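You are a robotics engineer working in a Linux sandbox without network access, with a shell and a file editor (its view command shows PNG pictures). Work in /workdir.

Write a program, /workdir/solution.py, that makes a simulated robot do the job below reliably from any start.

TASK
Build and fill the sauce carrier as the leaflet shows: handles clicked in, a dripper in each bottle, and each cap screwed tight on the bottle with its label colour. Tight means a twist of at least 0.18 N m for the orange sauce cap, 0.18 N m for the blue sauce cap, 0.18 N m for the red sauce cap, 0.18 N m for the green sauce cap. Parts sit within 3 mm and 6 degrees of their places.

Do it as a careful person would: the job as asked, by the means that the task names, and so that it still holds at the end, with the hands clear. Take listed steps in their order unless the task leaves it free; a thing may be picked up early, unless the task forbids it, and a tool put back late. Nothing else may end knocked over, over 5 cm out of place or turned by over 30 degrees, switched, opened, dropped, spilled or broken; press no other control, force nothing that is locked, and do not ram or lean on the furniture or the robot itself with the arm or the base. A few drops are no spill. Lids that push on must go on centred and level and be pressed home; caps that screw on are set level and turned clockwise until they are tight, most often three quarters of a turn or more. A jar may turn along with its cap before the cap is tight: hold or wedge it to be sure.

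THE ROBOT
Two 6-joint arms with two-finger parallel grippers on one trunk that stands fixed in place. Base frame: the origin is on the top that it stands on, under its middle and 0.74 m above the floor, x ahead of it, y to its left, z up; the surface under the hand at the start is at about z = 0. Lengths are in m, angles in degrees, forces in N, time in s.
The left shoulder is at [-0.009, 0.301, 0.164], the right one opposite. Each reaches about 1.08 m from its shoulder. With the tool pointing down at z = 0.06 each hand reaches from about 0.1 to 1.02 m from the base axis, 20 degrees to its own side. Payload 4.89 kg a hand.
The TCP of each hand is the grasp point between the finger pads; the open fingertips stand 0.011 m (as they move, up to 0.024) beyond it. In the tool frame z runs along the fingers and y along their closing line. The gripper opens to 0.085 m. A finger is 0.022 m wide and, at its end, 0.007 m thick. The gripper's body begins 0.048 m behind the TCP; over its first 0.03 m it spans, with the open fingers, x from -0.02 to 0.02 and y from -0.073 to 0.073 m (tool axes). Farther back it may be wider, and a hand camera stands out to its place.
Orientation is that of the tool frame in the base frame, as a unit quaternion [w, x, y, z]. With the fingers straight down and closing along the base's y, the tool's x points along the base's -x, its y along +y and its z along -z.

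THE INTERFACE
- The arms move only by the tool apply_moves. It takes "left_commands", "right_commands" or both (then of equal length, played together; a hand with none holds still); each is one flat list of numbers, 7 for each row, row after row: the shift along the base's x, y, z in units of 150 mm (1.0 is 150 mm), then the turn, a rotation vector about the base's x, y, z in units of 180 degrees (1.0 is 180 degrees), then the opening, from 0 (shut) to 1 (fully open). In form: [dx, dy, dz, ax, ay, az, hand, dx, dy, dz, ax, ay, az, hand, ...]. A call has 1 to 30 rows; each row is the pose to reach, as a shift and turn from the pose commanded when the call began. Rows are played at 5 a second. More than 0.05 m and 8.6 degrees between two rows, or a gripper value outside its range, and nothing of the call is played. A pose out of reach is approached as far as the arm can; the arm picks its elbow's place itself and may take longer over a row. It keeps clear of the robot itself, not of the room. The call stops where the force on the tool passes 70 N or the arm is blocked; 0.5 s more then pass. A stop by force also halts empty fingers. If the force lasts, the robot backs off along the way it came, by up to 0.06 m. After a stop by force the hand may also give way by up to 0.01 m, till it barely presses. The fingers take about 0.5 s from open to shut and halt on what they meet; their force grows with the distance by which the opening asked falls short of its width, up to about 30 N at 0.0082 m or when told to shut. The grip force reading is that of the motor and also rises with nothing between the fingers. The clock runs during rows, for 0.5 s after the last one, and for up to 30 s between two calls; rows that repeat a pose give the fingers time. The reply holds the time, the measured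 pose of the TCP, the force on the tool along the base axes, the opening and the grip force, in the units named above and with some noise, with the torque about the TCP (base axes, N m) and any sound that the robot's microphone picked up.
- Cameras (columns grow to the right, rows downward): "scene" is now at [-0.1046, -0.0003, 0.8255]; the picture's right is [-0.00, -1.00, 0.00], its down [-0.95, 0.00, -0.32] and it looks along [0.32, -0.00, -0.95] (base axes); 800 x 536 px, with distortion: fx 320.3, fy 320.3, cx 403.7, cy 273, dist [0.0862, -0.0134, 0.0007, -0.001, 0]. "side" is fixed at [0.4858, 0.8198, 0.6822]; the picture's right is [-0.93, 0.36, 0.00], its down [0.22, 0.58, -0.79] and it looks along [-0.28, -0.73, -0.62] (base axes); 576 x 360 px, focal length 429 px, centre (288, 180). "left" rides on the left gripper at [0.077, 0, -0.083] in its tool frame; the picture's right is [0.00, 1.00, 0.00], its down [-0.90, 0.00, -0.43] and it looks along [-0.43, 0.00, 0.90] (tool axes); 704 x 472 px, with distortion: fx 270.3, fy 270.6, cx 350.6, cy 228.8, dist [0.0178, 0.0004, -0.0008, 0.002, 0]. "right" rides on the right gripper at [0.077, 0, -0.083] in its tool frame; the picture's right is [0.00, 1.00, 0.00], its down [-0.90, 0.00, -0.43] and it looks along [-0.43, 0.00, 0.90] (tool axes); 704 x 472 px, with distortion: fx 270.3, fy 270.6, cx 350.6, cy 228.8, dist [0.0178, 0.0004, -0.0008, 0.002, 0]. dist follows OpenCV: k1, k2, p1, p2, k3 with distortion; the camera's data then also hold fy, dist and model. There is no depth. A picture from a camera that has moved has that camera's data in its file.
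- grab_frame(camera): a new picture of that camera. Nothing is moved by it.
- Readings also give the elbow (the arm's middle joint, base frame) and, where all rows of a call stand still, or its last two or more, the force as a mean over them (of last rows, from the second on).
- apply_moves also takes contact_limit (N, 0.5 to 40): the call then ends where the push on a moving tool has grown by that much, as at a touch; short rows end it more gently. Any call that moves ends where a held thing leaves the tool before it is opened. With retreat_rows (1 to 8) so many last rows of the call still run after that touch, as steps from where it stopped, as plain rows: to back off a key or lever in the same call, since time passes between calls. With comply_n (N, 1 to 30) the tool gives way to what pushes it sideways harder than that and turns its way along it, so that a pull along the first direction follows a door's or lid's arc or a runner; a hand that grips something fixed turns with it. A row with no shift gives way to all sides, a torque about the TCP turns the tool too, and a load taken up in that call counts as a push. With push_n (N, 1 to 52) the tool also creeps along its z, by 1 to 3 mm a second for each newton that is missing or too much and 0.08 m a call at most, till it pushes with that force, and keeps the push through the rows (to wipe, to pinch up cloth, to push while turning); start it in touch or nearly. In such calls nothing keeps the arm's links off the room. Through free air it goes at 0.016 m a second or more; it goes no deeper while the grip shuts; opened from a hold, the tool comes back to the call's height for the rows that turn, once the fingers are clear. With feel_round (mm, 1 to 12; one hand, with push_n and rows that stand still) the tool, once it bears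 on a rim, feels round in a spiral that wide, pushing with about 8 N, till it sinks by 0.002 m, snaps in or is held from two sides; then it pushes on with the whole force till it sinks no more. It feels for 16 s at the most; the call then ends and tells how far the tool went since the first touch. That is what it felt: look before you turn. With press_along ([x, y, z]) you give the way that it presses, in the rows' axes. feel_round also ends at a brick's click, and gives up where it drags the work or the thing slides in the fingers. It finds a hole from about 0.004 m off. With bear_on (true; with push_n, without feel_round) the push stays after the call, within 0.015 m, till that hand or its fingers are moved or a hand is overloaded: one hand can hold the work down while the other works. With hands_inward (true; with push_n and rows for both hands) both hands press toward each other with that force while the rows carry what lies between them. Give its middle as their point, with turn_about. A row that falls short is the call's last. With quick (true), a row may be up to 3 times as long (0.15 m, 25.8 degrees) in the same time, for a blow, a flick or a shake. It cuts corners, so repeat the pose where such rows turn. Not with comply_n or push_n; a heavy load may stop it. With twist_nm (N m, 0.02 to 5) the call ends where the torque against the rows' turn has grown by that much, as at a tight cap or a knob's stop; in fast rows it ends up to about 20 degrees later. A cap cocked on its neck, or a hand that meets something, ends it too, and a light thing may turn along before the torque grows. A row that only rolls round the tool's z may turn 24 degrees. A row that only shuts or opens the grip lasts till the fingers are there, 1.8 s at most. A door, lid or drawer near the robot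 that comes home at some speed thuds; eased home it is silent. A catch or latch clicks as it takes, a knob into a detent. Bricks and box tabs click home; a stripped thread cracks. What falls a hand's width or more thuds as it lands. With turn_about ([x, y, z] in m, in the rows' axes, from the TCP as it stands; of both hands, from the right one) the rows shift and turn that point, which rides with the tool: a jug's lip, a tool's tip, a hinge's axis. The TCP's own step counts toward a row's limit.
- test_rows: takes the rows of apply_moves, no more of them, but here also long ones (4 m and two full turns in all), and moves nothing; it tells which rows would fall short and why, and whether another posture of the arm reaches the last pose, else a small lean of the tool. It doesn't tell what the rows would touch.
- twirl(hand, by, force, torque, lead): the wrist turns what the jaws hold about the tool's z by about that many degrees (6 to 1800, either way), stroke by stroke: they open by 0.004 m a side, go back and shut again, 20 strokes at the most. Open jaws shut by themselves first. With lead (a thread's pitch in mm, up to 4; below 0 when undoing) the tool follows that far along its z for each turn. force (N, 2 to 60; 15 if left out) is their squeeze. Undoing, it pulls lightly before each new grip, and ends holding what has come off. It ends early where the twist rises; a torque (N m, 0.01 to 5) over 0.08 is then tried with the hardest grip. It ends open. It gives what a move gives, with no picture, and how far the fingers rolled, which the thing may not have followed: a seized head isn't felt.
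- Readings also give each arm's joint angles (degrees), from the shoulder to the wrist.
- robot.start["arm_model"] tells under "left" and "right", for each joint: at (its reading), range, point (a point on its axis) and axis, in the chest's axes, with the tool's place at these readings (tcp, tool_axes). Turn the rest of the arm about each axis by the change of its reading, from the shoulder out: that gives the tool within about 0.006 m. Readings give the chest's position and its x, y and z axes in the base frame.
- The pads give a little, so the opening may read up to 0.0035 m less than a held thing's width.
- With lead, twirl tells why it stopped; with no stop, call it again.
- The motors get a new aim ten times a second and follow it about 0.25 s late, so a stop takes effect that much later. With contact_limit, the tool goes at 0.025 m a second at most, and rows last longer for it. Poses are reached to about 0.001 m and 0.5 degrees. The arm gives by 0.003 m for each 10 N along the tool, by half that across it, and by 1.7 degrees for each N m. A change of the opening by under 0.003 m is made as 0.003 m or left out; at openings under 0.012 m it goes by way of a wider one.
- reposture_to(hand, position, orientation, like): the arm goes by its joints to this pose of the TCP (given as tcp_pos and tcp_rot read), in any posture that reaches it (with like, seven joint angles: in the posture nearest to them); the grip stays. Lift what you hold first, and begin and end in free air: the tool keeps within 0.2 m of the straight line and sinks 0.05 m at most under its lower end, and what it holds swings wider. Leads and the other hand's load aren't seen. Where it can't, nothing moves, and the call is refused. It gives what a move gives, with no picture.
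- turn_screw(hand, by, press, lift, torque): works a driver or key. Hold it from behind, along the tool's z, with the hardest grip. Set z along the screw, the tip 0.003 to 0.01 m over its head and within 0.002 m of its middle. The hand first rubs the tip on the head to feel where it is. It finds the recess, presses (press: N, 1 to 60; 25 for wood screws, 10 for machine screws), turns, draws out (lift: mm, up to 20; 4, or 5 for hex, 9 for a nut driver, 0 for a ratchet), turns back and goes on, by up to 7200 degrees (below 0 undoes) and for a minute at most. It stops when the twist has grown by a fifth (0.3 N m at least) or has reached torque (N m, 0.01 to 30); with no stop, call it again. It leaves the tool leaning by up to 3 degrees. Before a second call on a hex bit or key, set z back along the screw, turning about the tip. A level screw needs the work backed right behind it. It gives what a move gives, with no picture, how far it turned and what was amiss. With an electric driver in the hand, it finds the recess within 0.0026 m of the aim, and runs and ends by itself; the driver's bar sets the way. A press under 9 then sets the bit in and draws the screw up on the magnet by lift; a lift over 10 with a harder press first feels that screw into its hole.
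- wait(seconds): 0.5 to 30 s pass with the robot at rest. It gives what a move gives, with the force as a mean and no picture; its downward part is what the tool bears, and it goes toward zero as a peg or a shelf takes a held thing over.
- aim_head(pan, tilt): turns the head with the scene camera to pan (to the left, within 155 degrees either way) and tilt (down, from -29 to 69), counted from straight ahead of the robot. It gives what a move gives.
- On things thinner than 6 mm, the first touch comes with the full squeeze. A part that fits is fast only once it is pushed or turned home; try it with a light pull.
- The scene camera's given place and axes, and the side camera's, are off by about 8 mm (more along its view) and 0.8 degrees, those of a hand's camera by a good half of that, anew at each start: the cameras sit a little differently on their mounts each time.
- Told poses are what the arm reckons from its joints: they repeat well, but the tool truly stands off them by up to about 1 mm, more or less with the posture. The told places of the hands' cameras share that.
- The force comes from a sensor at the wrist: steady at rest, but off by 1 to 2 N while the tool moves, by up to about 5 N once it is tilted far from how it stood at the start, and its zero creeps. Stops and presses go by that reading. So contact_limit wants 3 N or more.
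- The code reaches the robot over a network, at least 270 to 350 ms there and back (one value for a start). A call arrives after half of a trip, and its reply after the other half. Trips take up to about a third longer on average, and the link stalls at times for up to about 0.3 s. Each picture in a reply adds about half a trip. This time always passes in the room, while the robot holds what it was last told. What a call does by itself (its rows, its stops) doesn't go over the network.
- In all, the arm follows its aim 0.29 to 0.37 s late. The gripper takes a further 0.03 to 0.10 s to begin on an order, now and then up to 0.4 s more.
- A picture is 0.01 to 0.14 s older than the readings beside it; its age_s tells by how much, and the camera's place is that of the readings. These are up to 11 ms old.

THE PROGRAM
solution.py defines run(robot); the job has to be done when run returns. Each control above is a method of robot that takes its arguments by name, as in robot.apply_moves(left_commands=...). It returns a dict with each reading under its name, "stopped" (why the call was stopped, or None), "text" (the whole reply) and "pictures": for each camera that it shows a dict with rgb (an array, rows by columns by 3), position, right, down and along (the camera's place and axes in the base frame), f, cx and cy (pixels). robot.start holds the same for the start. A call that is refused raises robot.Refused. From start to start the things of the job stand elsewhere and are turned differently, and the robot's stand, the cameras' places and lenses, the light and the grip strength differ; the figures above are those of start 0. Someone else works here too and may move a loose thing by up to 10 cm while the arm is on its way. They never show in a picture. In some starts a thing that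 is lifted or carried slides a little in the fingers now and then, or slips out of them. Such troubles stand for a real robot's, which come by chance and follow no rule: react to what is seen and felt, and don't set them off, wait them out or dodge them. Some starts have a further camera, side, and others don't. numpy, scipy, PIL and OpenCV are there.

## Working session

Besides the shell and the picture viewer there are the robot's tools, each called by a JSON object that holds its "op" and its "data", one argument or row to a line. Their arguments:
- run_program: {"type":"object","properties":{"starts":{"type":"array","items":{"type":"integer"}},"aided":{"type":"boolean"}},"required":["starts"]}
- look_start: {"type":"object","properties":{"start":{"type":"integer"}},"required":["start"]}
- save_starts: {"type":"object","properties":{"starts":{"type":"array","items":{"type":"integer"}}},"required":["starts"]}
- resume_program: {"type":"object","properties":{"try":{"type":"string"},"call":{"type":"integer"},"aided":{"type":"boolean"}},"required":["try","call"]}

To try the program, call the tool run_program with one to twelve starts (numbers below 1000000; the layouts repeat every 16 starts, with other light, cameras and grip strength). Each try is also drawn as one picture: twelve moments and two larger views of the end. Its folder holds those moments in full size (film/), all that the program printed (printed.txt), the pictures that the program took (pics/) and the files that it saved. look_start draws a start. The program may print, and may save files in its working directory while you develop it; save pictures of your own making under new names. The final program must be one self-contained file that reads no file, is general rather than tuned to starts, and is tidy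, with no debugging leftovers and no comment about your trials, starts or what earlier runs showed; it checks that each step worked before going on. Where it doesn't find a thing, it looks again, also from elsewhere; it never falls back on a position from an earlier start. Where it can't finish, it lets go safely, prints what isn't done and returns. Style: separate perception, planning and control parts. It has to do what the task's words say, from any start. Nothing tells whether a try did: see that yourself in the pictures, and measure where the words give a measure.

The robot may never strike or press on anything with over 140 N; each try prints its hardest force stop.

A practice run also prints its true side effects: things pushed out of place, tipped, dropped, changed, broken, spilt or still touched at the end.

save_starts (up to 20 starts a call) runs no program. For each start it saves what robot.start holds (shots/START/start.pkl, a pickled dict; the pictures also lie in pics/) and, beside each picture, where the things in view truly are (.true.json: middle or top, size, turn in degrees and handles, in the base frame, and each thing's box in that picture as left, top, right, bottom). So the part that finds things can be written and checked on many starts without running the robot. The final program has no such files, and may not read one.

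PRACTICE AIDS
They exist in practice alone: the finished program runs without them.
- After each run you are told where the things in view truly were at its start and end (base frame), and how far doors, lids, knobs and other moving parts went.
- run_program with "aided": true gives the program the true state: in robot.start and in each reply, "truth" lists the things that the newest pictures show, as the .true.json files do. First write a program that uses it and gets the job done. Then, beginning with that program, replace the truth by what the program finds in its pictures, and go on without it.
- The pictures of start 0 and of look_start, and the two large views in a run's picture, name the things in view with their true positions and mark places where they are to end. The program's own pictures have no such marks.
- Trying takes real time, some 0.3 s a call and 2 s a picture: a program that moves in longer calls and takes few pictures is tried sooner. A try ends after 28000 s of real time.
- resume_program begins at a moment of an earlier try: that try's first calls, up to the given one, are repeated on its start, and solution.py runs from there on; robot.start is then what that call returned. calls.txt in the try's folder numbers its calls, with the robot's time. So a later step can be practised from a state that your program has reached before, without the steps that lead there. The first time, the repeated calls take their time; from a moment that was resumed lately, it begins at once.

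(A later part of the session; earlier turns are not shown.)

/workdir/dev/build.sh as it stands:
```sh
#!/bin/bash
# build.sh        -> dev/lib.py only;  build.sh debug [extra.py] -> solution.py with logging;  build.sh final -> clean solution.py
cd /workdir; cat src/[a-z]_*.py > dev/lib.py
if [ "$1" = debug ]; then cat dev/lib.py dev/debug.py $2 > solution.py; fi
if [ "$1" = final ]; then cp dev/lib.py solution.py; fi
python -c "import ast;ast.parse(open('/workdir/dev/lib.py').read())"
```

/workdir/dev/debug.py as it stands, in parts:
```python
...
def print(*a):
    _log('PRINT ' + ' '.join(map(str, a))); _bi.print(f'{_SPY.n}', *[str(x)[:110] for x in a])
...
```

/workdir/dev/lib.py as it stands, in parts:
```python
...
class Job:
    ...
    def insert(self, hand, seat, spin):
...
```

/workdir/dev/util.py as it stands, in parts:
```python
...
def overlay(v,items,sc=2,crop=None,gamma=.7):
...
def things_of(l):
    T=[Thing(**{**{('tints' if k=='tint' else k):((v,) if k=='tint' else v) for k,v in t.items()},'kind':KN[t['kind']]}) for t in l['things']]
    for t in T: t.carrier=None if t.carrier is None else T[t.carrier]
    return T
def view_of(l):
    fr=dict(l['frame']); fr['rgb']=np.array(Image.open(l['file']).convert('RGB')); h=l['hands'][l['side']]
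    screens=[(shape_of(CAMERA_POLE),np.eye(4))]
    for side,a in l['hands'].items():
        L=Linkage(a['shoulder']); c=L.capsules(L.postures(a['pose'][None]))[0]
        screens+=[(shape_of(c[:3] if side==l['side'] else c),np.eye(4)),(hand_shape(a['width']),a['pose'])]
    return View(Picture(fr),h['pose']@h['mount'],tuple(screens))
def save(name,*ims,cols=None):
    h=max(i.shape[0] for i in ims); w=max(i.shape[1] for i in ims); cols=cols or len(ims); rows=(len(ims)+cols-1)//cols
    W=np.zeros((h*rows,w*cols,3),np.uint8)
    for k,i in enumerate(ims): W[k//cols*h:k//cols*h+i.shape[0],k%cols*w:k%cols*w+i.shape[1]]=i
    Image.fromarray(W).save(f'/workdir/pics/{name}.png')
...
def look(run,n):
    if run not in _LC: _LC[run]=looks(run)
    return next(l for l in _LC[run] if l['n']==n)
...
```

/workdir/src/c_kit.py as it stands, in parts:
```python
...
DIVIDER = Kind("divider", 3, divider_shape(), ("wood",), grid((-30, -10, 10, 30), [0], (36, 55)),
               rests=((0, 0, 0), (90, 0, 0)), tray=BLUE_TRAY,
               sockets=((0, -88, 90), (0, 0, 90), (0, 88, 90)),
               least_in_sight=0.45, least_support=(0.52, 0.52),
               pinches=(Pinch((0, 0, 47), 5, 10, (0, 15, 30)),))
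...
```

```bash
cd /workdir; cat dev/util.py dev/debug.py dev/lg.sh dev/resume.sh dev/sub.py; ls runs | tail -15
```

```text
import pickle, numpy as np, sys, time, glob
sys.path.insert(0,'/workdir/dev')
from lib import *
from rect import rect, sheet
np.set_printoptions(precision=2,suppress=True,linewidth=200)
U=np.r_[[MM]*3,[DEG]*3]
def dataset(s,tags=('survey',),run='014'):
    truth,log=pickle.load(open(f'/workdir/runs/{run}_start{s}/views.pkl','rb'))
    M={side:measure_mount([Picture(l[2]) for l in [l for l in log if l[1]==side][1:3]]) for side in ('left','right')}
    V=[View(Picture(l[2]),l[3][l[1]][0]@M[l[1]],[(hand_shape(.085),l[3][l[1]][0])]) for l in log if l[0] in tags]
    return truth,V
def rv(v,o,u,w,ur,vr,s,grid=10,gamma=1): return rect({'rgb':v.picture.rgb},o,u,w,ur,vr,s,grid,gamma,v.project)
def dimfit(obs, groups, spread=1.2):
    """obs: (view, shape, pose); groups: name -> f(points mm)-> displacement per mm"""
    A=[];ms=[]
    for v,sh,P in obs:
        m=EdgeMatch(v,sh,P,1.6)
        J=np.stack([np.sum((v.project(apply(P,m.points+f(m.points*1000)*1e-4))-m.pixels)*m.normals,1)*10 for f in groups.values()],1)
        A.append(J); ms.append(m)
    x=np.zeros(len(groups))
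    for it in range(12):
        N=np.eye(len(x))*.5; g=-x*.5
        for J,m in zip(A,ms):
            m.spread=spread*(1.6 if it<5 else 1); gap,sup=m.pull(J@x); w=m.weights*sup/(sup+.3)
            N+=J.T@(J*w[:,None]); g+=J.T@(gap*w)
        x+=np.linalg.solve(N,g)
    sd=np.sqrt(np.diag(np.linalg.inv(N)))
    print('  '.join(f'{k}:{a:+.2f}({s:.2f})' for k,a,s in zip(groups,x,sd)))
def coord(ax,val,cond=lambda p:True):
    def f(p):
        d=np.zeros_like(p); v=np.abs(p[:,ax]) if ax<2 else p[:,ax]
        d[:,ax]=(np.abs(v-val)<1e-3)*cond(p)*(np.sign(p[:,ax]) if ax<2 else 1); return d
    return f
def overlay(v,items,sc=2,crop=None,gamma=.7):
    im=cv2.resize((255*(v.picture.rgb/255)**gamma).astype(np.uint8),None,fx=sc,fy=sc,interpolation=cv2.INTER_CUBIC)
    for sh,P in items:
        m=EdgeMatch(v,sh,P,1); gap,sup=m.pull()
        for (x,y),s in zip((m.pixels+.5)*sc-.5,sup):
            c=(0,255,0) if s>.25 else (255,0,255)
            if sc>=2: cv2.circle(im,(int(round(x*16)),int(round(y*16))),12,c,-1,cv2.LINE_AA,4)
            else: im[int(round(y)),int(round(x))]=c
    if crop: im=im[int(crop[1]*sc):int(crop[3]*sc),int(crop[0]*sc):int(crop[2]*sc)]
    return im
import json
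from PIL import Image
MOUNTS=pickle.load(open('/workdir/dev/mounts.pkl','rb'))
def pic3(run,name,width=None):
    f=glob.glob(f'/workdir/runs/{run}_start3/pics/{name}_*.json')[0]; c=json.load(open(f)); c['rgb']=np.array(Image.open(f[:-4]+'png').convert('RGB'))
    side='left' if 'left' in f else 'right'
    T=shift(-np.array({'left':[1.23,-.43,-.25],'right':[.36,-.19,-.08]}[side])*MM)@told_camera_pose(c)@inverse(NOMINAL_MOUNT)
    v=View(Picture(c),T@MOUNTS[3,side],[(hand_shape(width),T)] if width is not None else []); v.tool=T; return v
def true_things(truth,caps=True):
    out=[]
    for t in truth:
        n=t['name']; k=[K for w,K in(('base',BASE),('slat',SLAT),('divider',DIVIDER),('handle',HANDLE),('bottle',BOTTLE),('dripper',DRIPPER),(' cap',CAP)) if w in n]
        if not k: continue
        k=k[0]; c=[c for w,c in(('comeback','orange'),('ranch','blue'),('pepper','red'),('green','green'),('orange','orange'),('blue','blue'),('red ','red')) if w in n]
        P=standing(t['centre'],t['yaw']*DEG)@shift(-k.shape.middle)
        th=Thing(k,P,sauce=c[0] if c else ''); th.tilt=t.get('tilt',0); out.append(th)
    b=[t for t in out if t.kind is BOTTLE and t.sauce=='green']
    if caps and b:
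        for dx,c in((-.07,'green'),(0,'orange'),(.07,'red')):
            th=Thing(CAP,shift([dx,.075,0])@b[0].pose,sauce=c); th.tilt=0; out.append(th)
    return out

def told_camera_pose(picture):
    pose = shift(picture["position"])
    pose[:3, :3] = Rotation.from_matrix(np.c_[picture["right"], picture["down"], picture["along"]]).as_matrix()
    return pose

def looks(run):
    out=[]; f=open(f'/workdir/runs/{run}/looks.pkl','rb')
    while True:
        try: out.append(pickle.load(f))
        except EOFError: break
    files=sorted(glob.glob(f'/workdir/runs/{run}/pics/*.json'))
    metas=[(x,json.load(open(x))) for x in files]
    for l in out:
        c=[x for x,m in metas if l['side'] in x.split('/')[-1] and np.allclose(m['position'],l['frame']['position'],atol=1e-6) and np.allclose(m['along'],l['frame']['along'],atol=1e-6)]
        l['file']=c[0][:-4]+'png' if c else None
    return out
KN={k.name:k for k in KINDS+(LEAFLET,)}
def things_of(l):
    T=[Thing(**{**{('tints' if k=='tint' else k):((v,) if k=='tint' else v) for k,v in t.items()},'kind':KN[t['kind']]}) for t in l['things']]
    for t in T: t.carrier=None if t.carrier is None else T[t.carrier]
    return T
def view_of(l):
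    fr=dict(l['frame']); fr['rgb']=np.array(Image.open(l['file']).convert('RGB')); h=l['hands'][l['side']]
    screens=[(shape_of(CAMERA_POLE),np.eye(4))]
    for side,a in l['hands'].items():
        L=Linkage(a['shoulder']); c=L.capsules(L.postures(a['pose'][None]))[0]
        screens+=[(shape_of(c[:3] if side==l['side'] else c),np.eye(4)),(hand_shape(a['width']),a['pose'])]
    return View(Picture(fr),h['pose']@h['mount'],tuple(screens))
def save(name,*ims,cols=None):
    h=max(i.shape[0] for i in ims); w=max(i.shape[1] for i in ims); cols=cols or len(ims); rows=(len(ims)+cols-1)//cols
    W=np.zeros((h*rows,w*cols,3),np.uint8)
    for k,i in enumerate(ims): W[k//cols*h:k//cols*h+i.shape[0],k%cols*w:k%cols*w+i.shape[1]]=i
    Image.fromarray(W).save(f'/workdir/pics/{name}.png')
_LC={}
def look(run,n):
    if run not in _LC: _LC[run]=looks(run)
    return next(l for l in _LC[run] if l['n']==n)
def planner_of(l):
    sc=Scene(); sc.things=things_of(l); L={a:Linkage(h['shoulder']) for a,h in l['hands'].items()}
    post={a:L[a].postures(h['pose'][None])[0] for a,h in l['hands'].items()}
    P=Planner(sc,L,lambda a:post[a]); P.post=post; return sc,P


# ---- development only: logging wrapper ----
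import pickle as _pk, time as _tm, traceback as _tb, builtins as _bi, copy as _cp
np.set_printoptions(precision=2, suppress=True, linewidth=220)
_U = np.r_[[MM] * 3, [DEG] * 3]
class _Spy:
    def __init__(s, robot):
        s.r, s.start, s.Refused, s.n, s.t, s.frame = robot, robot.start, robot.Refused, 0, 0, None
        s.truth = robot.start.get('truth'); s.npic = 0
    def apply_moves(s, **k):
        rep = s.r.apply_moves(**k); s.n += 1; s.t = rep['time_s']
        a = 'left' if 'left_commands' in k else 'right'
        extra = {q: (v[:110].replace('the force on the tool changed by as much as was asked; the commanded pose now', 'touch') if isinstance(v, str) else v) for q, v in rep.items() if v and not q.startswith(('left_', 'right_', 'chest', 'head', 'text', 'time', 'pict', 'truth')) and 'joints allow' not in q}
        _log(f"  mv {a[0]} n{len(k[a + '_commands']) // 7} { {q: v for q, v in k.items() if 'commands' not in q} or ''} p{(np.array(rep[a + '_tcp_pos']) * 1000).round(1)} w{rep[a + '_width'] * 1000:.1f} F{np.array(rep[a + '_force'])} T{np.array(rep[a + '_ft_torque'])} {extra or ''}")
        return rep
    def wait(s, **k):
        rep = s.r.wait(**k); s.n += 1; s.t = rep['time_s']; return rep
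    def test_rows(s, **k):
        s.n += 1; return s.r.test_rows(**k)
    def grab_frame(s, **k):
        rep = s.r.grab_frame(**k); s.n += 1; s.frame = rep['pictures'][k['camera']]; s.truth = rep.get('truth'); return rep
def _log(text):
    _LOG.write(f"{_SPY.n} {_SPY.t:.0f} {text}\n"); _LOG.flush()
def print(*a):
    _log('PRINT ' + ' '.join(map(str, a))); _bi.print(f'{_SPY.n}', *[str(x)[:110] for x in a])
def _true_gap(t):
    word = {'base': 'base', 'slat': 'slat', 'cap': ' cap'}.get(t.kind.name, t.kind.name)
    c = [x for x in _SPY.truth or [] if word in x['name']]
    if not c: return ''
    x = min(c, key=lambda x: length(np.array(x['centre']) - t.middle))
    return f" true-est{((np.array(x['centre']) - t.middle) * 1000).round(1)} yaw{x['yaw']} tilt{x.get('tilt', 0)}"
def _show(x):
    if isinstance(x, Thing): return f"<{x.sauce} {x.kind.name} {(x.pose[:3, 3] * 1000).round(1)} y{yaw_of(x.pose) / DEG:.1f} up{x.pose[2, 2]:.2f} {x.state}{'?' * int(x.doubted)}>"
    if isinstance(x, Hand): return x.side
    if isinstance(x, Seat): return f'{x}{x.place}'
    if isinstance(x, Kind): return x.name
    if isinstance(x, Transfer): return f"T({x.side} w{x.pinch.width} lean{np.arccos(np.clip(-x.grip[2, 2], -1, 1)) / DEG:.0f} c{x.cost:.2f})"
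    if isinstance(x, np.ndarray) and x.shape == (4, 4): return str((x[:3, 3] * 1000).round(1))
    if isinstance(x, (list, tuple)): return '[' + ','.join(_show(y) for y in x[:4]) + ']'
    if isinstance(x, float): return f'{x:.4f}'
    return str(x).replace('\n', '')[:60]
def _trace(cls, *names):
    for name in names:
        def make(f, name):
            def g(self, *a, **k):
                _log(f"{name} {' '.join(map(_show, a))}"); t0 = _tm.process_time(); r = f(self, *a, **k)
                if cls not in (Job, Bench) or name == 'lower_load': _log(f"  {name} -> {_show(r)} cpu{_tm.process_time() - t0:.1f}")
                return r
            return g
        f = cls.__dict__[name]
        setattr(cls, name, make((lambda f: lambda self, *a, **k: f.__func__(*a, **k))(f) if isinstance(f, staticmethod) else f, name))
def _state(job):
    job = _JOB[0]
    T = job.scene.things
    return dict(things=[{**t.__dict__, 'kind': t.kind.name, 'carrier': T.index(t.carrier) if t.carrier in T else None} for t in T],
                parts_in={SEATS.index(s): T.index(p) for s, p in job.parts_in.items() if p in T}, finished=[SEATS.index(s) for s in job.finished],
                hands={a: dict(pose=h.pose, width=h.width, mount=h.mount, opening=h.opening, load=T.index(h.load) if h.load else None, load_pose=h.load_pose, load_width=h.load_width, shoulder=h.linkage.shoulder) for a, h in job.hands.items()})
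_JOB = []
_init = Job.__init__
def _ini(self, robot): _JOB.append(self); _init(self, robot)
Job.__init__ = _ini
_view_from = Bench.view_from
def _view(self, hand):
    v = _view_from(self, hand)
    with open('looks.pkl', 'ab') as f: _pk.dump(dict(n=_SPY.n, side=hand.side, frame={k: x for k, x in _SPY.frame.items() if k != 'rgb'}, truth=_SPY.truth, **_state(self)), f)
    return v
Bench.view_from = _view
_update = Scene.update
def _upd(self, view, *a, **k):
    old = {t: (t.doubted, t.pose) for t in self.things}; t0 = _tm.process_time(); _update(self, view, *a, **k)
    _log(f"  update cpu{_tm.process_time() - t0:.1f} " + ' '.join(['+' + _show(t) + f's{t.support:.2f}' + _true_gap(t) for t in self.things if t not in old] + ['-' + _show(t) for t in old if t not in self.things] + ['~' + _show(t) + _true_gap(t) for t in self.things if t in old and old[t][0] != t.doubted]))
Scene.update = _upd
_check = Scene.measure
def _chk(self, view, thing):
    p = thing.pose; t0 = _tm.process_time(); r = _check(self, view, thing)
    _log(f"  closeup {r} {_show(thing)} moved{(difference(thing.pose, p) / _U)[[0, 1, 5]]} sup{EdgeMatch(view.past(self.besides(thing)), thing.kind.shape, thing.pose, 1.2).support:.2f}{_true_gap(thing)} cpu{_tm.process_time() - t0:.1f}")
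    return r
Scene.measure = _chk
_pih = pose_in_hand
def pose_in_hand(view, kind, tool, expected):
    r = _pih(view, kind, tool, expected)
    _log(f"  inhand {kind.name} {difference(r, expected) / _U} sup{EdgeMatch(view, kind.shape, tool @ r, 1.2).mean_support:.2f}{_true_gap(Thing(kind, tool @ r))}")
    return r
_trace(Bench, 'find', 'go_to_see', 'stand_before', 'pick_up', 'lower_load', 'set_down', 'recover', 'stand_clear')
_trace(Job, 'insert', 'screw_on', 'click_in', 'feel_height', 'centre')
_trace(Planner, 'base_shift'); _trace(Hand, 'ease_ends_in')
_trace(Room, 'route')
_RESUME = None
def _restore(spy):
    st = _RESUME; spy.n = st['n']
    spy.start = {**spy.wait(seconds=0.5), 'arm_model': {a: {'point': [h['shoulder']]} for a, h in st['hands'].items()}, 'chest position': [0, 0, 0]}
    job = Job(spy); KN = {k.name: k for k in KINDS + (LEAFLET,)}
    T = job.scene.things = [Thing(**{**{('tints' if k == 'tint' else k): ((v,) if k == 'tint' else v) for k, v in t.items()}, 'kind': KN[t['kind']]}) for t in st['things']]
    for t in T: t.carrier = None if t.carrier is None else T[t.carrier]
    job.parts_in = {SEATS[s]: T[p] for s, p in st['parts_in'].items()}; job.finished = {SEATS[s] for s in st['finished']}
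    for a, h in st['hands'].items():
        H = job.hands[a]; H.mount, H.opening, H.load_pose, H.load_width = h['mount'], h['opening'], h['load_pose'], h['load_width']
        H.load = None if h['load'] is None else T[h['load']]
    job.bench.get_ready = lambda: None
    if job.parts_in: job.approved_base = copy.copy(job.base)
    return job
def _resume(spy): _restore(spy).run()
def run(robot):
    global _LOG, _SPY
    _LOG = open('log.txt', 'w'); _SPY = _Spy(robot); t0 = _tm.time()
    try:
        if _RESUME: _resume(_SPY)
        else: Job(_SPY).run()
    except Exception:
        _log(_tb.format_exc()); _bi.print(_tb.format_exc()[-500:])
    _bi.print(f'calls {_SPY.n} sim {_SPY.t:.0f} cpu {_tm.process_time():.0f}')
#!/bin/bash
# lg.sh RUN_start N  [pattern]: compact log
sed -e "s/{\"\(left\|right\) joints allow a turn about the tool's z of\": \[[^]]*\]}//; s/\"\(left\|right\) joints allow a turn about the tool's z of\": \[[^]]*\]//" /workdir/runs/$1/log.txt | cut -c1-${W:-230}
#!/bin/bash
# resume.sh RUN_startS N [extra.py]: build solution.py that restores the state stored at look N
cd /workdir; python - "$1" "$2" <<'P'
import pickle,sys
f=open(f'/workdir/runs/{sys.argv[1]}/looks.pkl','rb')
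while True:
    l=pickle.load(f)
    if l['n']==int(sys.argv[2]): break
l.pop('truth'); l.pop('frame')
open('/tmp/_res.py','w').write(f"_RESUME = _pk.loads({pickle.dumps(l)!r})\n")
P
cat $3 /dev/null >> /tmp/_res.py; dev/build.sh debug /tmp/_res.py
def sub(path, old, new, count=1):
    path=path if '/' in path else __import__('glob').glob(f'/workdir/src/{path}_*.py')[0]
    s=open(path).read(); assert old in s, (path, old[:70]); open(path,'w').write(s.replace(old,new,count))
def between(path, a, b, new):
    """replace from marker a up to (not including) marker b; b=None -> end"""
    path=path if '/' in path else __import__('glob').glob(f'/workdir/src/{path}_*.py')[0]
    s=open(path).read(); i=s.index(a); j=len(s) if b is None else s.index(b,i+1); open(path,'w').write(s[:i]+new+s[j:])
019_start26
019_start28
019_start29
019_start31
019_start36
020_start0
020_start17
020_start18
020_start21
020_start22
020_start29
020_start30
020_start34
020_start36
020_start67
```

```bash
cd /workdir; W=220 dev/lg.sh 020_start22 | awk '$1>=125 && $1<=175' | head -60
```

```text
125 295   update cpu0.1 
125 295   closeup True < divider [335.2 932.3   4. ] y89.7 up1.00 loose> moved[ 0.56 -0.18  0.02] sup0.54 true-est[-0.2 -0.3  0. ] yaw-91.0 tilt0 cpu0.4
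126 298   mv l n3  p[335.5 931.5 104.8] w18.8 F[ 0.3  0.7 -1. ] T[-0.12  0.02 -0.02] 
127 301   mv l n9 {'contact_limit': 6} p[335.2 932.4  66. ] w18.8 F[-0.7  1.1 -1.2] T[-0.17 -0.11 -0.01] 
128 302   mv l n2  p[335.3 932.4  66.1] w4.8 F[-0.5  1.3 -0.5] T[-0.19 -0.09 -0.01] 
129 304   mv l n5  p[335.5 932.3 125.4] w0.0 F[-0.4  0.9 -2.3] T[-0.16 -0.07 -0.02] {'stopped': 'stopped in row 5 (left hand): the held thing left the tool; the commanded pose is now the measured one', 'stopped in row 5 
129 304 PRINT Setback: the divider slipped out of the fingers.
129 304 recover 
130 306   mv l n5  p[334.8 931.3 195.7] w0.0 F[-0.4  1.5 -1.6] T[-0.23 -0.08 -0.03] 
130 306 find base divider
130 306 go_to_see [0.33 0.88 0.02] 0.2400 []
130 306 route [ 1.31  0.56  0.27 -0.01 -0.    0.26] [ 1.29  0.52  0.34 -0.   -0.   -0.25] 0.0000 []
130 306   route -> [[ 1.29  0.52  0.34 -0.   -0.   -0.25]] cpu0.1
131 309   mv l n5  p[330.3 880.  259.8] w0.0 F[ 0.   1.2 -1.6] T[-0.18 -0.02 -0.02] 
132 309   update cpu7.8 
132 309 go_to_see [0.37 1.   0.02] 0.2400 [[0.29 0.82 0.34]]
132 309 route [ 1.29  0.52  0.34 -0.01  0.   -0.24] [ 1.28  0.64  0.34 -0.    0.    0.81] 0.0000 []
132 309   route -> [[ 1.28  0.64  0.34 -0.    0.    0.81]] cpu0.1
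133 321   mv l n10  p[ 370.3 1000.4  259.6] w0.0 F[ 0.5  0.6 -1.2] T[-0.12  0.02 -0.03] 
134 321   update cpu6.9 
134 321 go_to_see [0.29 0.72 0.02] 0.2400 [[0.29 0.82 0.34],[0.41 0.94 0.35]]
134 321 route [ 1.29  0.65  0.34  0.01 -0.    0.81] [ 1.28  0.35  0.34 -0.    0.    0.29] 0.0000 []
134 321   route -> [[ 1.28  0.35  0.34 -0.    0.    0.29]] cpu0.1
135 331   mv l n8  p[289.4 719.9 260.2] w0.0 F[ 0.   0.9 -1.8] T[-0.14 -0.01 -0.01] 
136 331   update cpu5.4 
136 331 go_to_see [0.33 0.56 0.02] 0.2400 [[0.29 0.82 0.34],[0.41 0.94 0.35],[0.29 0.65 0.35]]
136 331 route [ 1.28  0.35  0.34 -0.01 -0.01  0.29] [0.93 0.27 0.34 0.   0.   2.21] 0.0000 []
136 331   route -> [[0.93 0.27 0.34 0.   0.   2.21]] cpu0.1
137 341   mv l n13  p[330.4 559.4 259.7] w0.0 F[ 0.   0.8 -0.9] T[-0.14 -0.02  0.  ] 
138 341   update cpu5.9 
138 341 go_to_see [0.09 0.84 0.02] 0.2400 [[0.29 0.82 0.34],[0.41 0.94 0.35],[0.29 0.65 0.35],[0.4  0.56 0.34]]
138 341 route [ 0.93  0.27  0.34 -0.    0.    2.21] [1.82 0.4  0.34 0.   0.   2.89] 0.0000 []
138 341   route -> [[1.82 0.4  0.34 0.   0.   2.89]] cpu0.1
139 352   mv l n14  p[ 89.7 840.9 260.4] w0.0 F[-0.1  0.9 -1.3] T[-0.12 -0.02 -0.01] 
140 352   update cpu0.2 ~< divider [335.2 932.5   4. ] y89.8 up1.00 loose> true-est[ 2.8 -1.5  0. ] yaw-91.0 tilt9
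140 352 pick_up < divider [335.2 932.5   4. ] y89.8 up1.00 loose> T(left w5 lean0 c0.54)
140 352 stand_before left < divider [335.2 932.5   4. ] y89.8 up1.00 loose> [-0.   0.  61.3] 0.0190
140 352 route [ 1.83  0.4   0.34 -0.   -0.01  2.88] [ 1.31  0.57  0.21 -0.    0.    0.26] 0.0190 []
140 352   route -> [[ 1.31  0.57  0.21 -0.    0.    0.26]] cpu0.1
141 357   mv l n13  p[196.  902.3 197.4] w18.8 F[ 0.   0.2 -1.6] T[-0.05 -0.04  0.  ] 
142 361   mv l n13  p[335.4 932.5 135.5] w18.8 F[-0.4  0.4 -1.3] T[-0.09 -0.07 -0.03] 
143 361   update cpu0.0 
143 361   closeup False < divider [335.2 932.5   4. ] y89.8 up1.00 loose?> moved[0. 0. 0.] sup0.12 true-est[ 2.8 -1.5  0. ] yaw-91.0 tilt9 cpu0.3
143 361 PRINT Setback: the divider is not where it was.
143 361 recover 
143 361 find base divider
143 361 go_to_see [0.33 0.88 0.02] 0.2400 []
143 361 route [ 1.31  0.57  0.21 -0.    0.01  0.26] [ 1.19  0.39  0.31 -0.29  0.12  0.37] 0.0190 []
143 361   route -> [[ 1.19  0.39  0.31 -0.29  0.12  0.37]] cpu0.1
144 364   mv l n6  p[329.8 805.3 248.4] w18.8 F[-2.   2.1 -1.6] T[-0.21 -0.3  -0.11] 
145 364   update cpu9.3 
145 364 go_to_see [0.37 1.04 0.02] 0.2400 [[0.33 0.71 0.31]]
145 364 route [ 1.19  0.39  0.31 -0.3   0.11  0.36] [ 1.3   0.68  0.34 -0.    0.    0.27] 0.0190 []
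145 364   route -> [[ 1.3   0.68  0.34 -0.    0.    0.27]] cpu0.1
146 377   mv l n7  p[ 369.7 1040.5  259.8] w18.8 F[-0.4  1.1 -1.5] T[-0.16 -0.06 -0.05] 
147 377   update cpu0.1 ~< divider [335.2 932.5   4. ] y89.8 up1.00 loose> true-est[ 2.8 -1.5  0. ] yaw-91.0 tilt9
147 377 pick_up < divider [335.2 932.5   4. ] y89.8 up1.00 loose> T(left w5 lean0 c0.49)
147 377 stand_before left < divider [335.2 932.5   4. ] y89.8 up1.00 loose> [-0.   0.  61.3] 0.0190
147 377 route [ 1.3   0.68  0.34  0.01 -0.    0.27] [ 1.31  0.57  0.21 -0.    0.    0.26] 0.0190 []
147 377   route -> [[ 1.31  0.57  0.21 -0.    0.    0.26]] cpu0.1
```

```bash
cd /workdir; cat > /tmp/a.py <<'EOF'
import sys; sys.path.insert(0,'/workdir/dev')
from util import *
ims=[]
for run,n in (('020_start22',125),('020_start22',143)):
    l=look(run,n); v=view_of(l); T=things_of(l)
    ims.append(overlay(v,[(t.kind.shape,t.pose) for t in T if t.kind is DIVIDER],sc=2,crop=(150,60,550,400)))
    print([ (t['name'],t['centre'],t['yaw'],t.get('tilt')) for t in l['truth'] if 'divider' in t['name'] or 'handle' in t['name'] or 'slat' in t['name']])
save('a',*ims)
EOF
dev/build.sh; python /tmp/a.py; grep -h "tilt[1-9]" runs/0{16,17,19,20}_start*/log.txt | grep -v inhand | grep -o "<[a-z ]* [a-z]* \|tilt[0-9]*" | paste - - | sort | uniq -c | sort -rn | head -30
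```

```text
[('notched side slat', [0.315, 0.509, 0.04], -19.0, 0), ('notched side slat', [0.334, 0.567, 0.04], -19.0, 0), ('divider', [0.335, 0.932, 0.032], -91.0, 0), ('divider', [0.379, 0.52, 0.04], -109.0, 0), ('divider', [0.324, 0.538, 0.04], -109.0, 0), ('wire carrier handle', [0.255, 0.905, 0.041], -1.0, 0), ('wire carrier handle', [0.253, 0.785, 0.041], -1.0, 0)]
[('notched side slat', [0.315, 0.509, 0.04], -19.0, 0), ('notched side slat', [0.334, 0.567, 0.04], -19.0, 0), ('divider', [0.338, 0.931, 0.032], -91.0, 9), ('divider', [0.379, 0.52, 0.04], -109.0, 0), ('divider', [0.324, 0.538, 0.04], -109.0, 0), ('wire carrier handle', [0.255, 0.905, 0.041], -1.0, 0), ('wire carrier handle', [0.253, 0.785, 0.041], -1.0, 0)]
      8 <red bottle 	tilt90
      7 tilt9	< divider 
      6 tilt90	<red bottle 
      4 < divider 	tilt9
      3 tilt108	< dripper 
      2 tilt90	< dripper 
      2 < slat 	tilt9
      1 tilt90	<red cap 
      1 tilt90	<orange cap 
      1 tilt90	< divider 
      1 tilt9	<red bottle 
      1 tilt68	
      1 tilt3	< dripper 
      1 tilt2	< divider 
      1 tilt109	<red bottle 
      1 tilt0	<red bottle 
      1 <orange cap 	< slat 
      1 <green cap 	<red bottle 
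      1 <blue cap 	<red bottle 
      1 < dripper 	tilt108
```

View /workdir/pics/a.png

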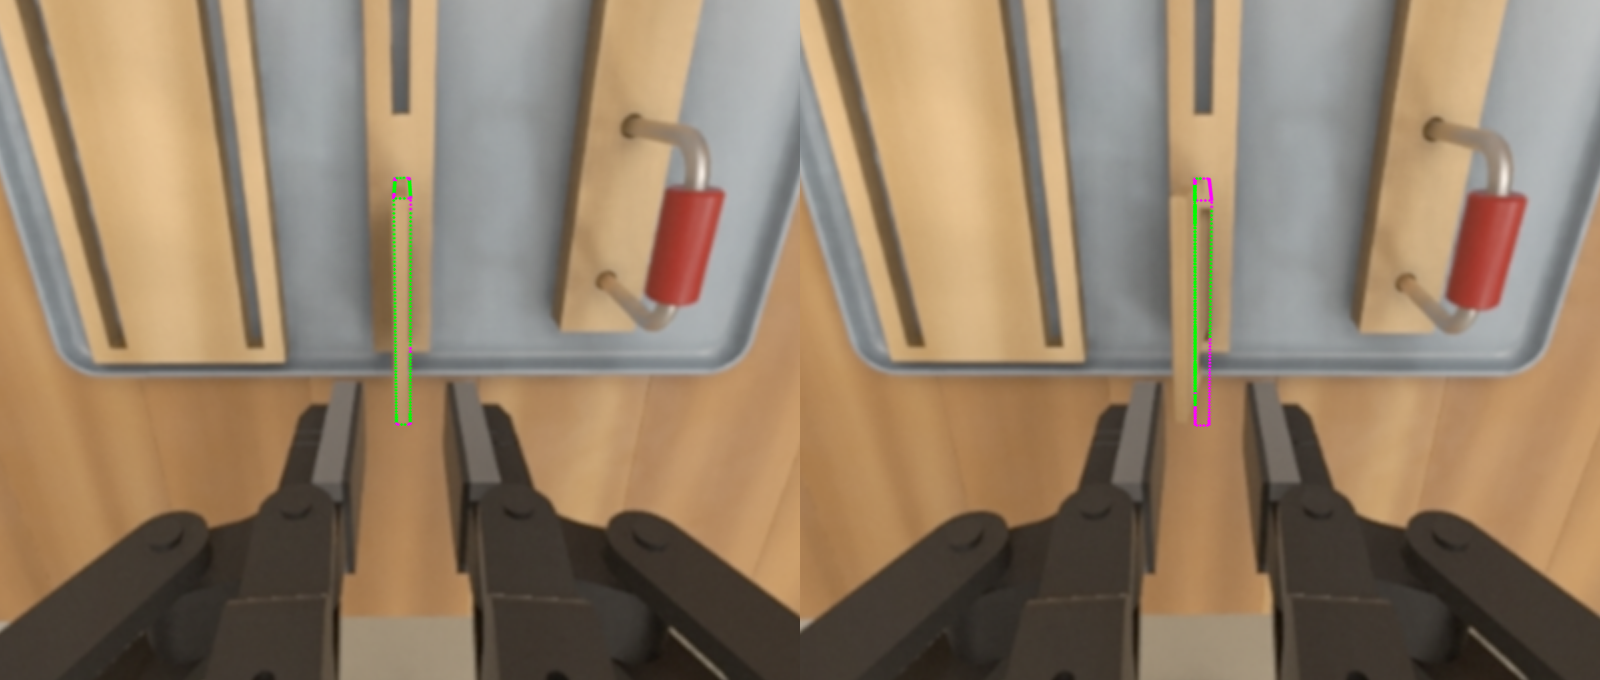

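```bash
cd /workdir; for f in runs/0{15,16,17,19,20}_start*/log.txt; do grep -B3 -H "PRINT Setback: the .* slipped" $f | grep -v "^--" | awk -v f=$f '{print}' | grep "left the tool\|PRINT" | sed -e 's/runs\///; s/\/log.txt//' | cut -c1-170; done
```

```text
016_start13-287 513   mv l n5  p[456.6 449.9 120.9] w0.0 F[ 0.  -0.6 -1.2] T[0.06 0.01 0.02] {'stopped': 'stopped in row 5 (left hand): the held thing left the tool; the 
016_start13:287 513 PRINT Setback: the slat slipped out of the fingers.
016_start5-52 167   mv l n5  p[396.8 450.5 120.2] w0.0 F[-0.7  0.3  0.2] T[-0.04 -0.09 -0.01] {'stopped': 'stopped in row 5 (left hand): the held thing left the tool; the
016_start5:52 167 PRINT Setback: the slat slipped out of the fingers.
017_start0-209 548   mv r n12  p[ -43.  -173.   260.6] w0.0 F[-0.2  0.   0.3] T[ 0.   -0.02  0.01] {'stopped': 'stopped in row 12 (right hand): the held thing left the to
017_start0:209 548 PRINT Setback: the bottle slipped out of the fingers.
017_start2-58 153   mv l n5  p[346.6 899.7 117.5] w0.0 F[ 0.6 -0.3 -0.4] T[ 0.    0.08 -0.01] {'stopped': 'stopped in row 5 (left hand): the held thing left the tool; the
017_start2:58 153 PRINT Setback: the slat slipped out of the fingers.
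019_start22-213 468   mv l n5  p[440.6 189.3 210.5] w0.0 F[-0.9  1.  -1.9] T[-0.15 -0.16 -0.02] {'stopped': 'stopped in row 5 (left hand): the held thing left the tool; t
019_start22:213 468 PRINT Setback: the bottle slipped out of the fingers.
019_start23-105 248   mv l n5  p[334.7 362.9 125.1] w0.0 F[ 0.2 -0.2 -0.6] T[ 0.02  0.04 -0.02] {'stopped': 'stopped in row 5 (left hand): the held thing left the tool; t
019_start23:105 248 PRINT Setback: the divider slipped out of the fingers.
020_start0-182 639   mv r n5  p[286.  211.9 121.1] w0.0 F[0.2 0.4 0.2] T[-0.07  0.02  0.01] {'stopped': 'stopped in row 5 (right hand): the held thing left the tool; the 
020_start0:182 639 PRINT Setback: the divider slipped out of the fingers.
020_start17-117 222   mv l n5  p[335.2 361.6 125.2] w0.0 F[-0.2  0.4 -0.4] T[-0.05 -0.02 -0.03] {'stopped': 'stopped in row 5 (left hand): the held thing left the tool; t
020_start17:117 222 PRINT Setback: the divider slipped out of the fingers.
020_start18-364 724   mv l n5  p[223.7  80.6  88.4] w0.0 F[ 0.6  0.3 -0.7] T[0.01 0.08 0.04] {'stopped': 'stopped in row 5 (left hand): the held thing left the tool; the 
020_start18:364 724 PRINT Setback: the bottle slipped out of the fingers.
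020_start21-93 196   mv l n5  p[334.9 449.9 123.6] w0.0 F[ 0.6 -0.2 -0.5] T[ 0.03  0.07 -0.03] {'stopped': 'stopped in row 5 (left hand): the held thing left the tool; th
020_start21:93 196 PRINT Setback: the divider slipped out of the fingers.
020_start22-129 304   mv l n5  p[335.5 932.3 125.4] w0.0 F[-0.4  0.9 -2.3] T[-0.16 -0.07 -0.02] {'stopped': 'stopped in row 5 (left hand): the held thing left the tool; t
020_start22:129 304 PRINT Setback: the divider slipped out of the fingers.
020_start29-248 484   mv l n5  p[120.8 -88.1 203.3] w0.0 F[-0.8 -0.4 -0.4] T[ 0.06 -0.11 -0.01] {'stopped': 'stopped in row 5 (left hand): the held thing left the tool; t
020_start29:248 484 PRINT Setback: the bottle slipped out of the fingers.
```

```bash
cd /workdir; cat src/h_hand.py
```

```text
# ======================================================================================
# Control: one arm
# ======================================================================================

ROW_UNITS = np.array([0.15] * 3 + [np.pi] * 3)
BRISK, STEADY, CAREFUL, CREEP = 0.042, 0.016, 0.005, 0.002  # metres per row
TURN_PER_ROW = 7.5 * DEG
TIPPING_TORQUE = 0.17


class Setback(Exception):
    """Something did not go as planned; the step can be tried again."""


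class Hand:
    """Moves one arm and reads its sensors. `readings` is shared by both hands."""

    def __init__(self, robot, readings, side):
        self.robot, self.readings, self.side = robot, readings, side
        shoulder = np.add(robot.start["arm_model"][side]["point"][0], robot.start["chest position"])
        self.linkage = Linkage(shoulder)
        self.mount = NOMINAL_MOUNT
        self.opening = FULLY_OPEN
        self.load, self.load_pose, self.load_width = None, None, 0.0
        self.among_things = False
        self.snaps_heard = 0

    def read(self, name):
        return np.array(self.readings[f"{self.side}_{name}"], float)

    @property
    def pose(self):
        rotation = Rotation.from_quat(np.roll(self.read("tcp_rot"), -1))
        return shift(self.read("tcp_pos")) @ turn(rotation.as_rotvec())

    @property
    def height(self):
        return self.read("tcp_pos")[2]

    @property
    def twist(self):
        return self.read("ft_torque")[2]

    @property
    def posture(self):
        return self.posture_for(self.pose)

    def posture_for(self, pose):
        return self.linkage.postures(pose[None])[0]

    @property
    def width(self):
        return float(np.clip(self.read("width"), 0, FULLY_OPEN))

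    @property
    def load_points(self):
        return apply(self.load_pose, self.load.kind.shape.extremes) if self.load else np.zeros((0, 3))

    def picture(self):
        return Picture(self.robot.grab_frame(camera=self.side)["pictures"][self.side])

    def send(self, steps, **options):
        """Plays one row for each step from the present pose. True if a touch ended it early."""
        rows = np.c_[np.array(steps) / ROW_UNITS, np.full(len(steps), self.opening / FULLY_OPEN)]
        try:
            reply = self.robot.apply_moves(**{f"{self.side}_commands": rows.ravel().tolist()}, **options)
        except self.robot.Refused as refusal:
            raise Setback(f"a move was refused: {refusal}") from refusal
        self.readings.clear()
        self.readings.update(reply)
        self.among_things |= "contact_limit" in options
        self.snaps_heard += any(sound in str(reply.get("heard")) for sound in ("snap", "click"))
        self._check_load()
        if reply["stopped"] and "contact_limit" not in options:
            raise Setback(f"the {self.side} arm {reply['stopped']}")
        return bool(reply["stopped"])

    def _check_load(self):
        part = self.load
        if part:
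            part.pose = self.pose @ self.load_pose
            if self.width < 0.5 * self.load_width:
                self.load, part.state, part.doubted = None, LOOSE, True
                raise Setback(f"the {part.kind.name} slipped out of the fingers")

    def _travel(self, poses_at, stride, **options):
        """Goes along poses_at(0..1), setting off and arriving gently."""
        way = poses_at(np.linspace(0, 1, 21))
        steps = 20 * np.array([difference(after, before) for before, after in zip(way, way[1:])])
        rows = max(length(steps[:, :3]).max() / stride, length(steps[:, 3:]).max() / TURN_PER_ROW, 1)
        calls = int(max(rows // 29, length(steps[:, 3:]).max() // (165 * DEG))) + 1
        paces = np.r_[0.5, np.ones(int(np.ceil(rows / calls)) - 1), 0.5]
        for call in range(calls):
            poses = poses_at((call + np.cumsum(paces) / paces.sum()) / calls)
            if self.send([difference(pose, self.pose) for pose in poses], **options):
                return True
            if length(difference(poses[-1], self.pose) * [1, 1, 1, 0.1, 0.1, 0.1]) > 6 * MM:
                raise Setback(f"the {self.side} arm fell short of its aim")
        return False

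    def follow(self, route):
        self.among_things = False
        for posture in route:
            start = self.posture
            self._travel(lambda shares: self.linkage.poses(start + np.outer(shares, posture - start)), BRISK)

    def glide(self, pose, stride=STEADY, **options):
        """Goes straight to a pose. With contact_limit, True if it touched something on the way."""
        start = self.pose
        step = difference(pose, start)
        return self._travel(lambda shares: [nudged(start, share * step) for share in shares], stride, **options)

    def close_in(self, pose):
        """Goes to a pose along the tool's z, feeling for anything in the way."""
        self.glide(backed_off(pose, 0.04))
        if self.glide(pose, CAREFUL, contact_limit=6):
            raise Setback(f"the {self.side} hand met something")
        self.settle_at(pose)

    def settle_at(self, pose):
        """Makes small corrections till the tool stands as near to the pose as the arm allows."""
        for tolerance in np.array([0.3, 0.35, 0.4, 0.5, 0.65]) * MM:
            error = difference(pose, self.pose)
            if length(error * [1, 1, 0.2, 0, 0, 0.06]) < tolerance:
                return
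            self.send([error])

    def set_opening(self, opening):
        self.opening = min(opening, FULLY_OPEN)
        self.send(np.zeros((2, 6)))

    def pinch(self, width):
        """Shuts the fingers on something of this width. If there is none, they open again."""
        self.set_opening(0)
        closed_on_it = max(width - 4.5 * MM, 0.4 * width) < self.width < width + 3 * MM
        if not closed_on_it:
            self.set_opening(max(width, self.width) + FINGER_PLAY)
        return closed_on_it

    def hold(self, part, pose_in_tool):
        self.load, self.load_pose, self.load_width = part, pose_in_tool, self.width
        part.state, part.carrier = HELD, None

    def let_go(self):
        if self.load:
            self.load.state, self.load = LOOSE, None
        self.set_opening(self.width + FINGER_PLAY)

    def back_off(self):
        self.send(np.linspace(0, difference(backed_off(self.pose, STAND_OFF), self.pose), 6)[1:])
        self.among_things = False

    def withdraw(self):
        """Lets go of whatever the fingers hold, and backs out from among the things."""
        if self.opening == 0 and self.width > 2 * MM:
            self.let_go()
        if self.among_things:
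            self.back_off()

    def touch_down(self, reach):
        """Goes down, by this much at most, till the tool or its load bears on something."""
        return self.glide(raised(self.pose, -reach), CREEP, contact_limit=5)

    def ease_ends_in(self):
        """Lowers a long load by 0.011 m. True if it bears on something before that.

        An end that bears alone would tip the load between the pads before the force tells.
        The torque shows it, and the load is then tried a little farther from that end.
        """
        start = self.pose
        for _ in range(3):
            idle = self.read("ft_torque")
            for _ in range(2):
                touched = self.touch_down(5.5 * MM)
                tipping = (self.read("ft_torque") - idle) @ start[:3, 1]
                if touched or abs(tipping) > TIPPING_TORQUE:
                    break
            if abs(tipping) < TIPPING_TORQUE / (1 + touched):
                return touched
            self.glide(start)
            start = start @ shift(-np.sign(tipping) * 1.2 * MM * X)
            self.settle_at(start)
        self.glide(raised(start, -2 * MM))
        return True

    def press(self, force):
        """Presses down on what the tool touches, and keeps pressing."""
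        self.send(np.zeros((8, 6)), push_n=force, press_along=[0, 0, -1], bear_on=True)

    def ease_off(self, sideways=(0, 0)):
        """Ends a hard press, in which the arm has sprung back by about 0.02 m and given way sideways."""
        self.send(np.linspace(0, np.r_[sideways, 0.022, 0, 0, 0], 6)[1:])

    def spin_to(self, spin, point, per_row=TURN_PER_ROW, **options):
        """Turns the upright tool to this spin, keeping it at the point, or over it while it pushes."""
        for remaining_calls in range(int(abs(spin - self.posture[5]) // (170 * DEG)) + 1, 0, -1):
            angle = (spin - self.posture[5]) / remaining_calls
            height = self.height if "push_n" in options else point[2]
            upright = standing(np.r_[point[:2], height], yaw_of(self.pose @ TOOL_DOWN)) @ TOOL_DOWN
            angles = np.linspace(0, angle, int(abs(angle) / per_row) + 2)
            self.send([difference(pose, self.pose) for pose in upright @ turn(np.outer(angles, -Z))], **options)
```

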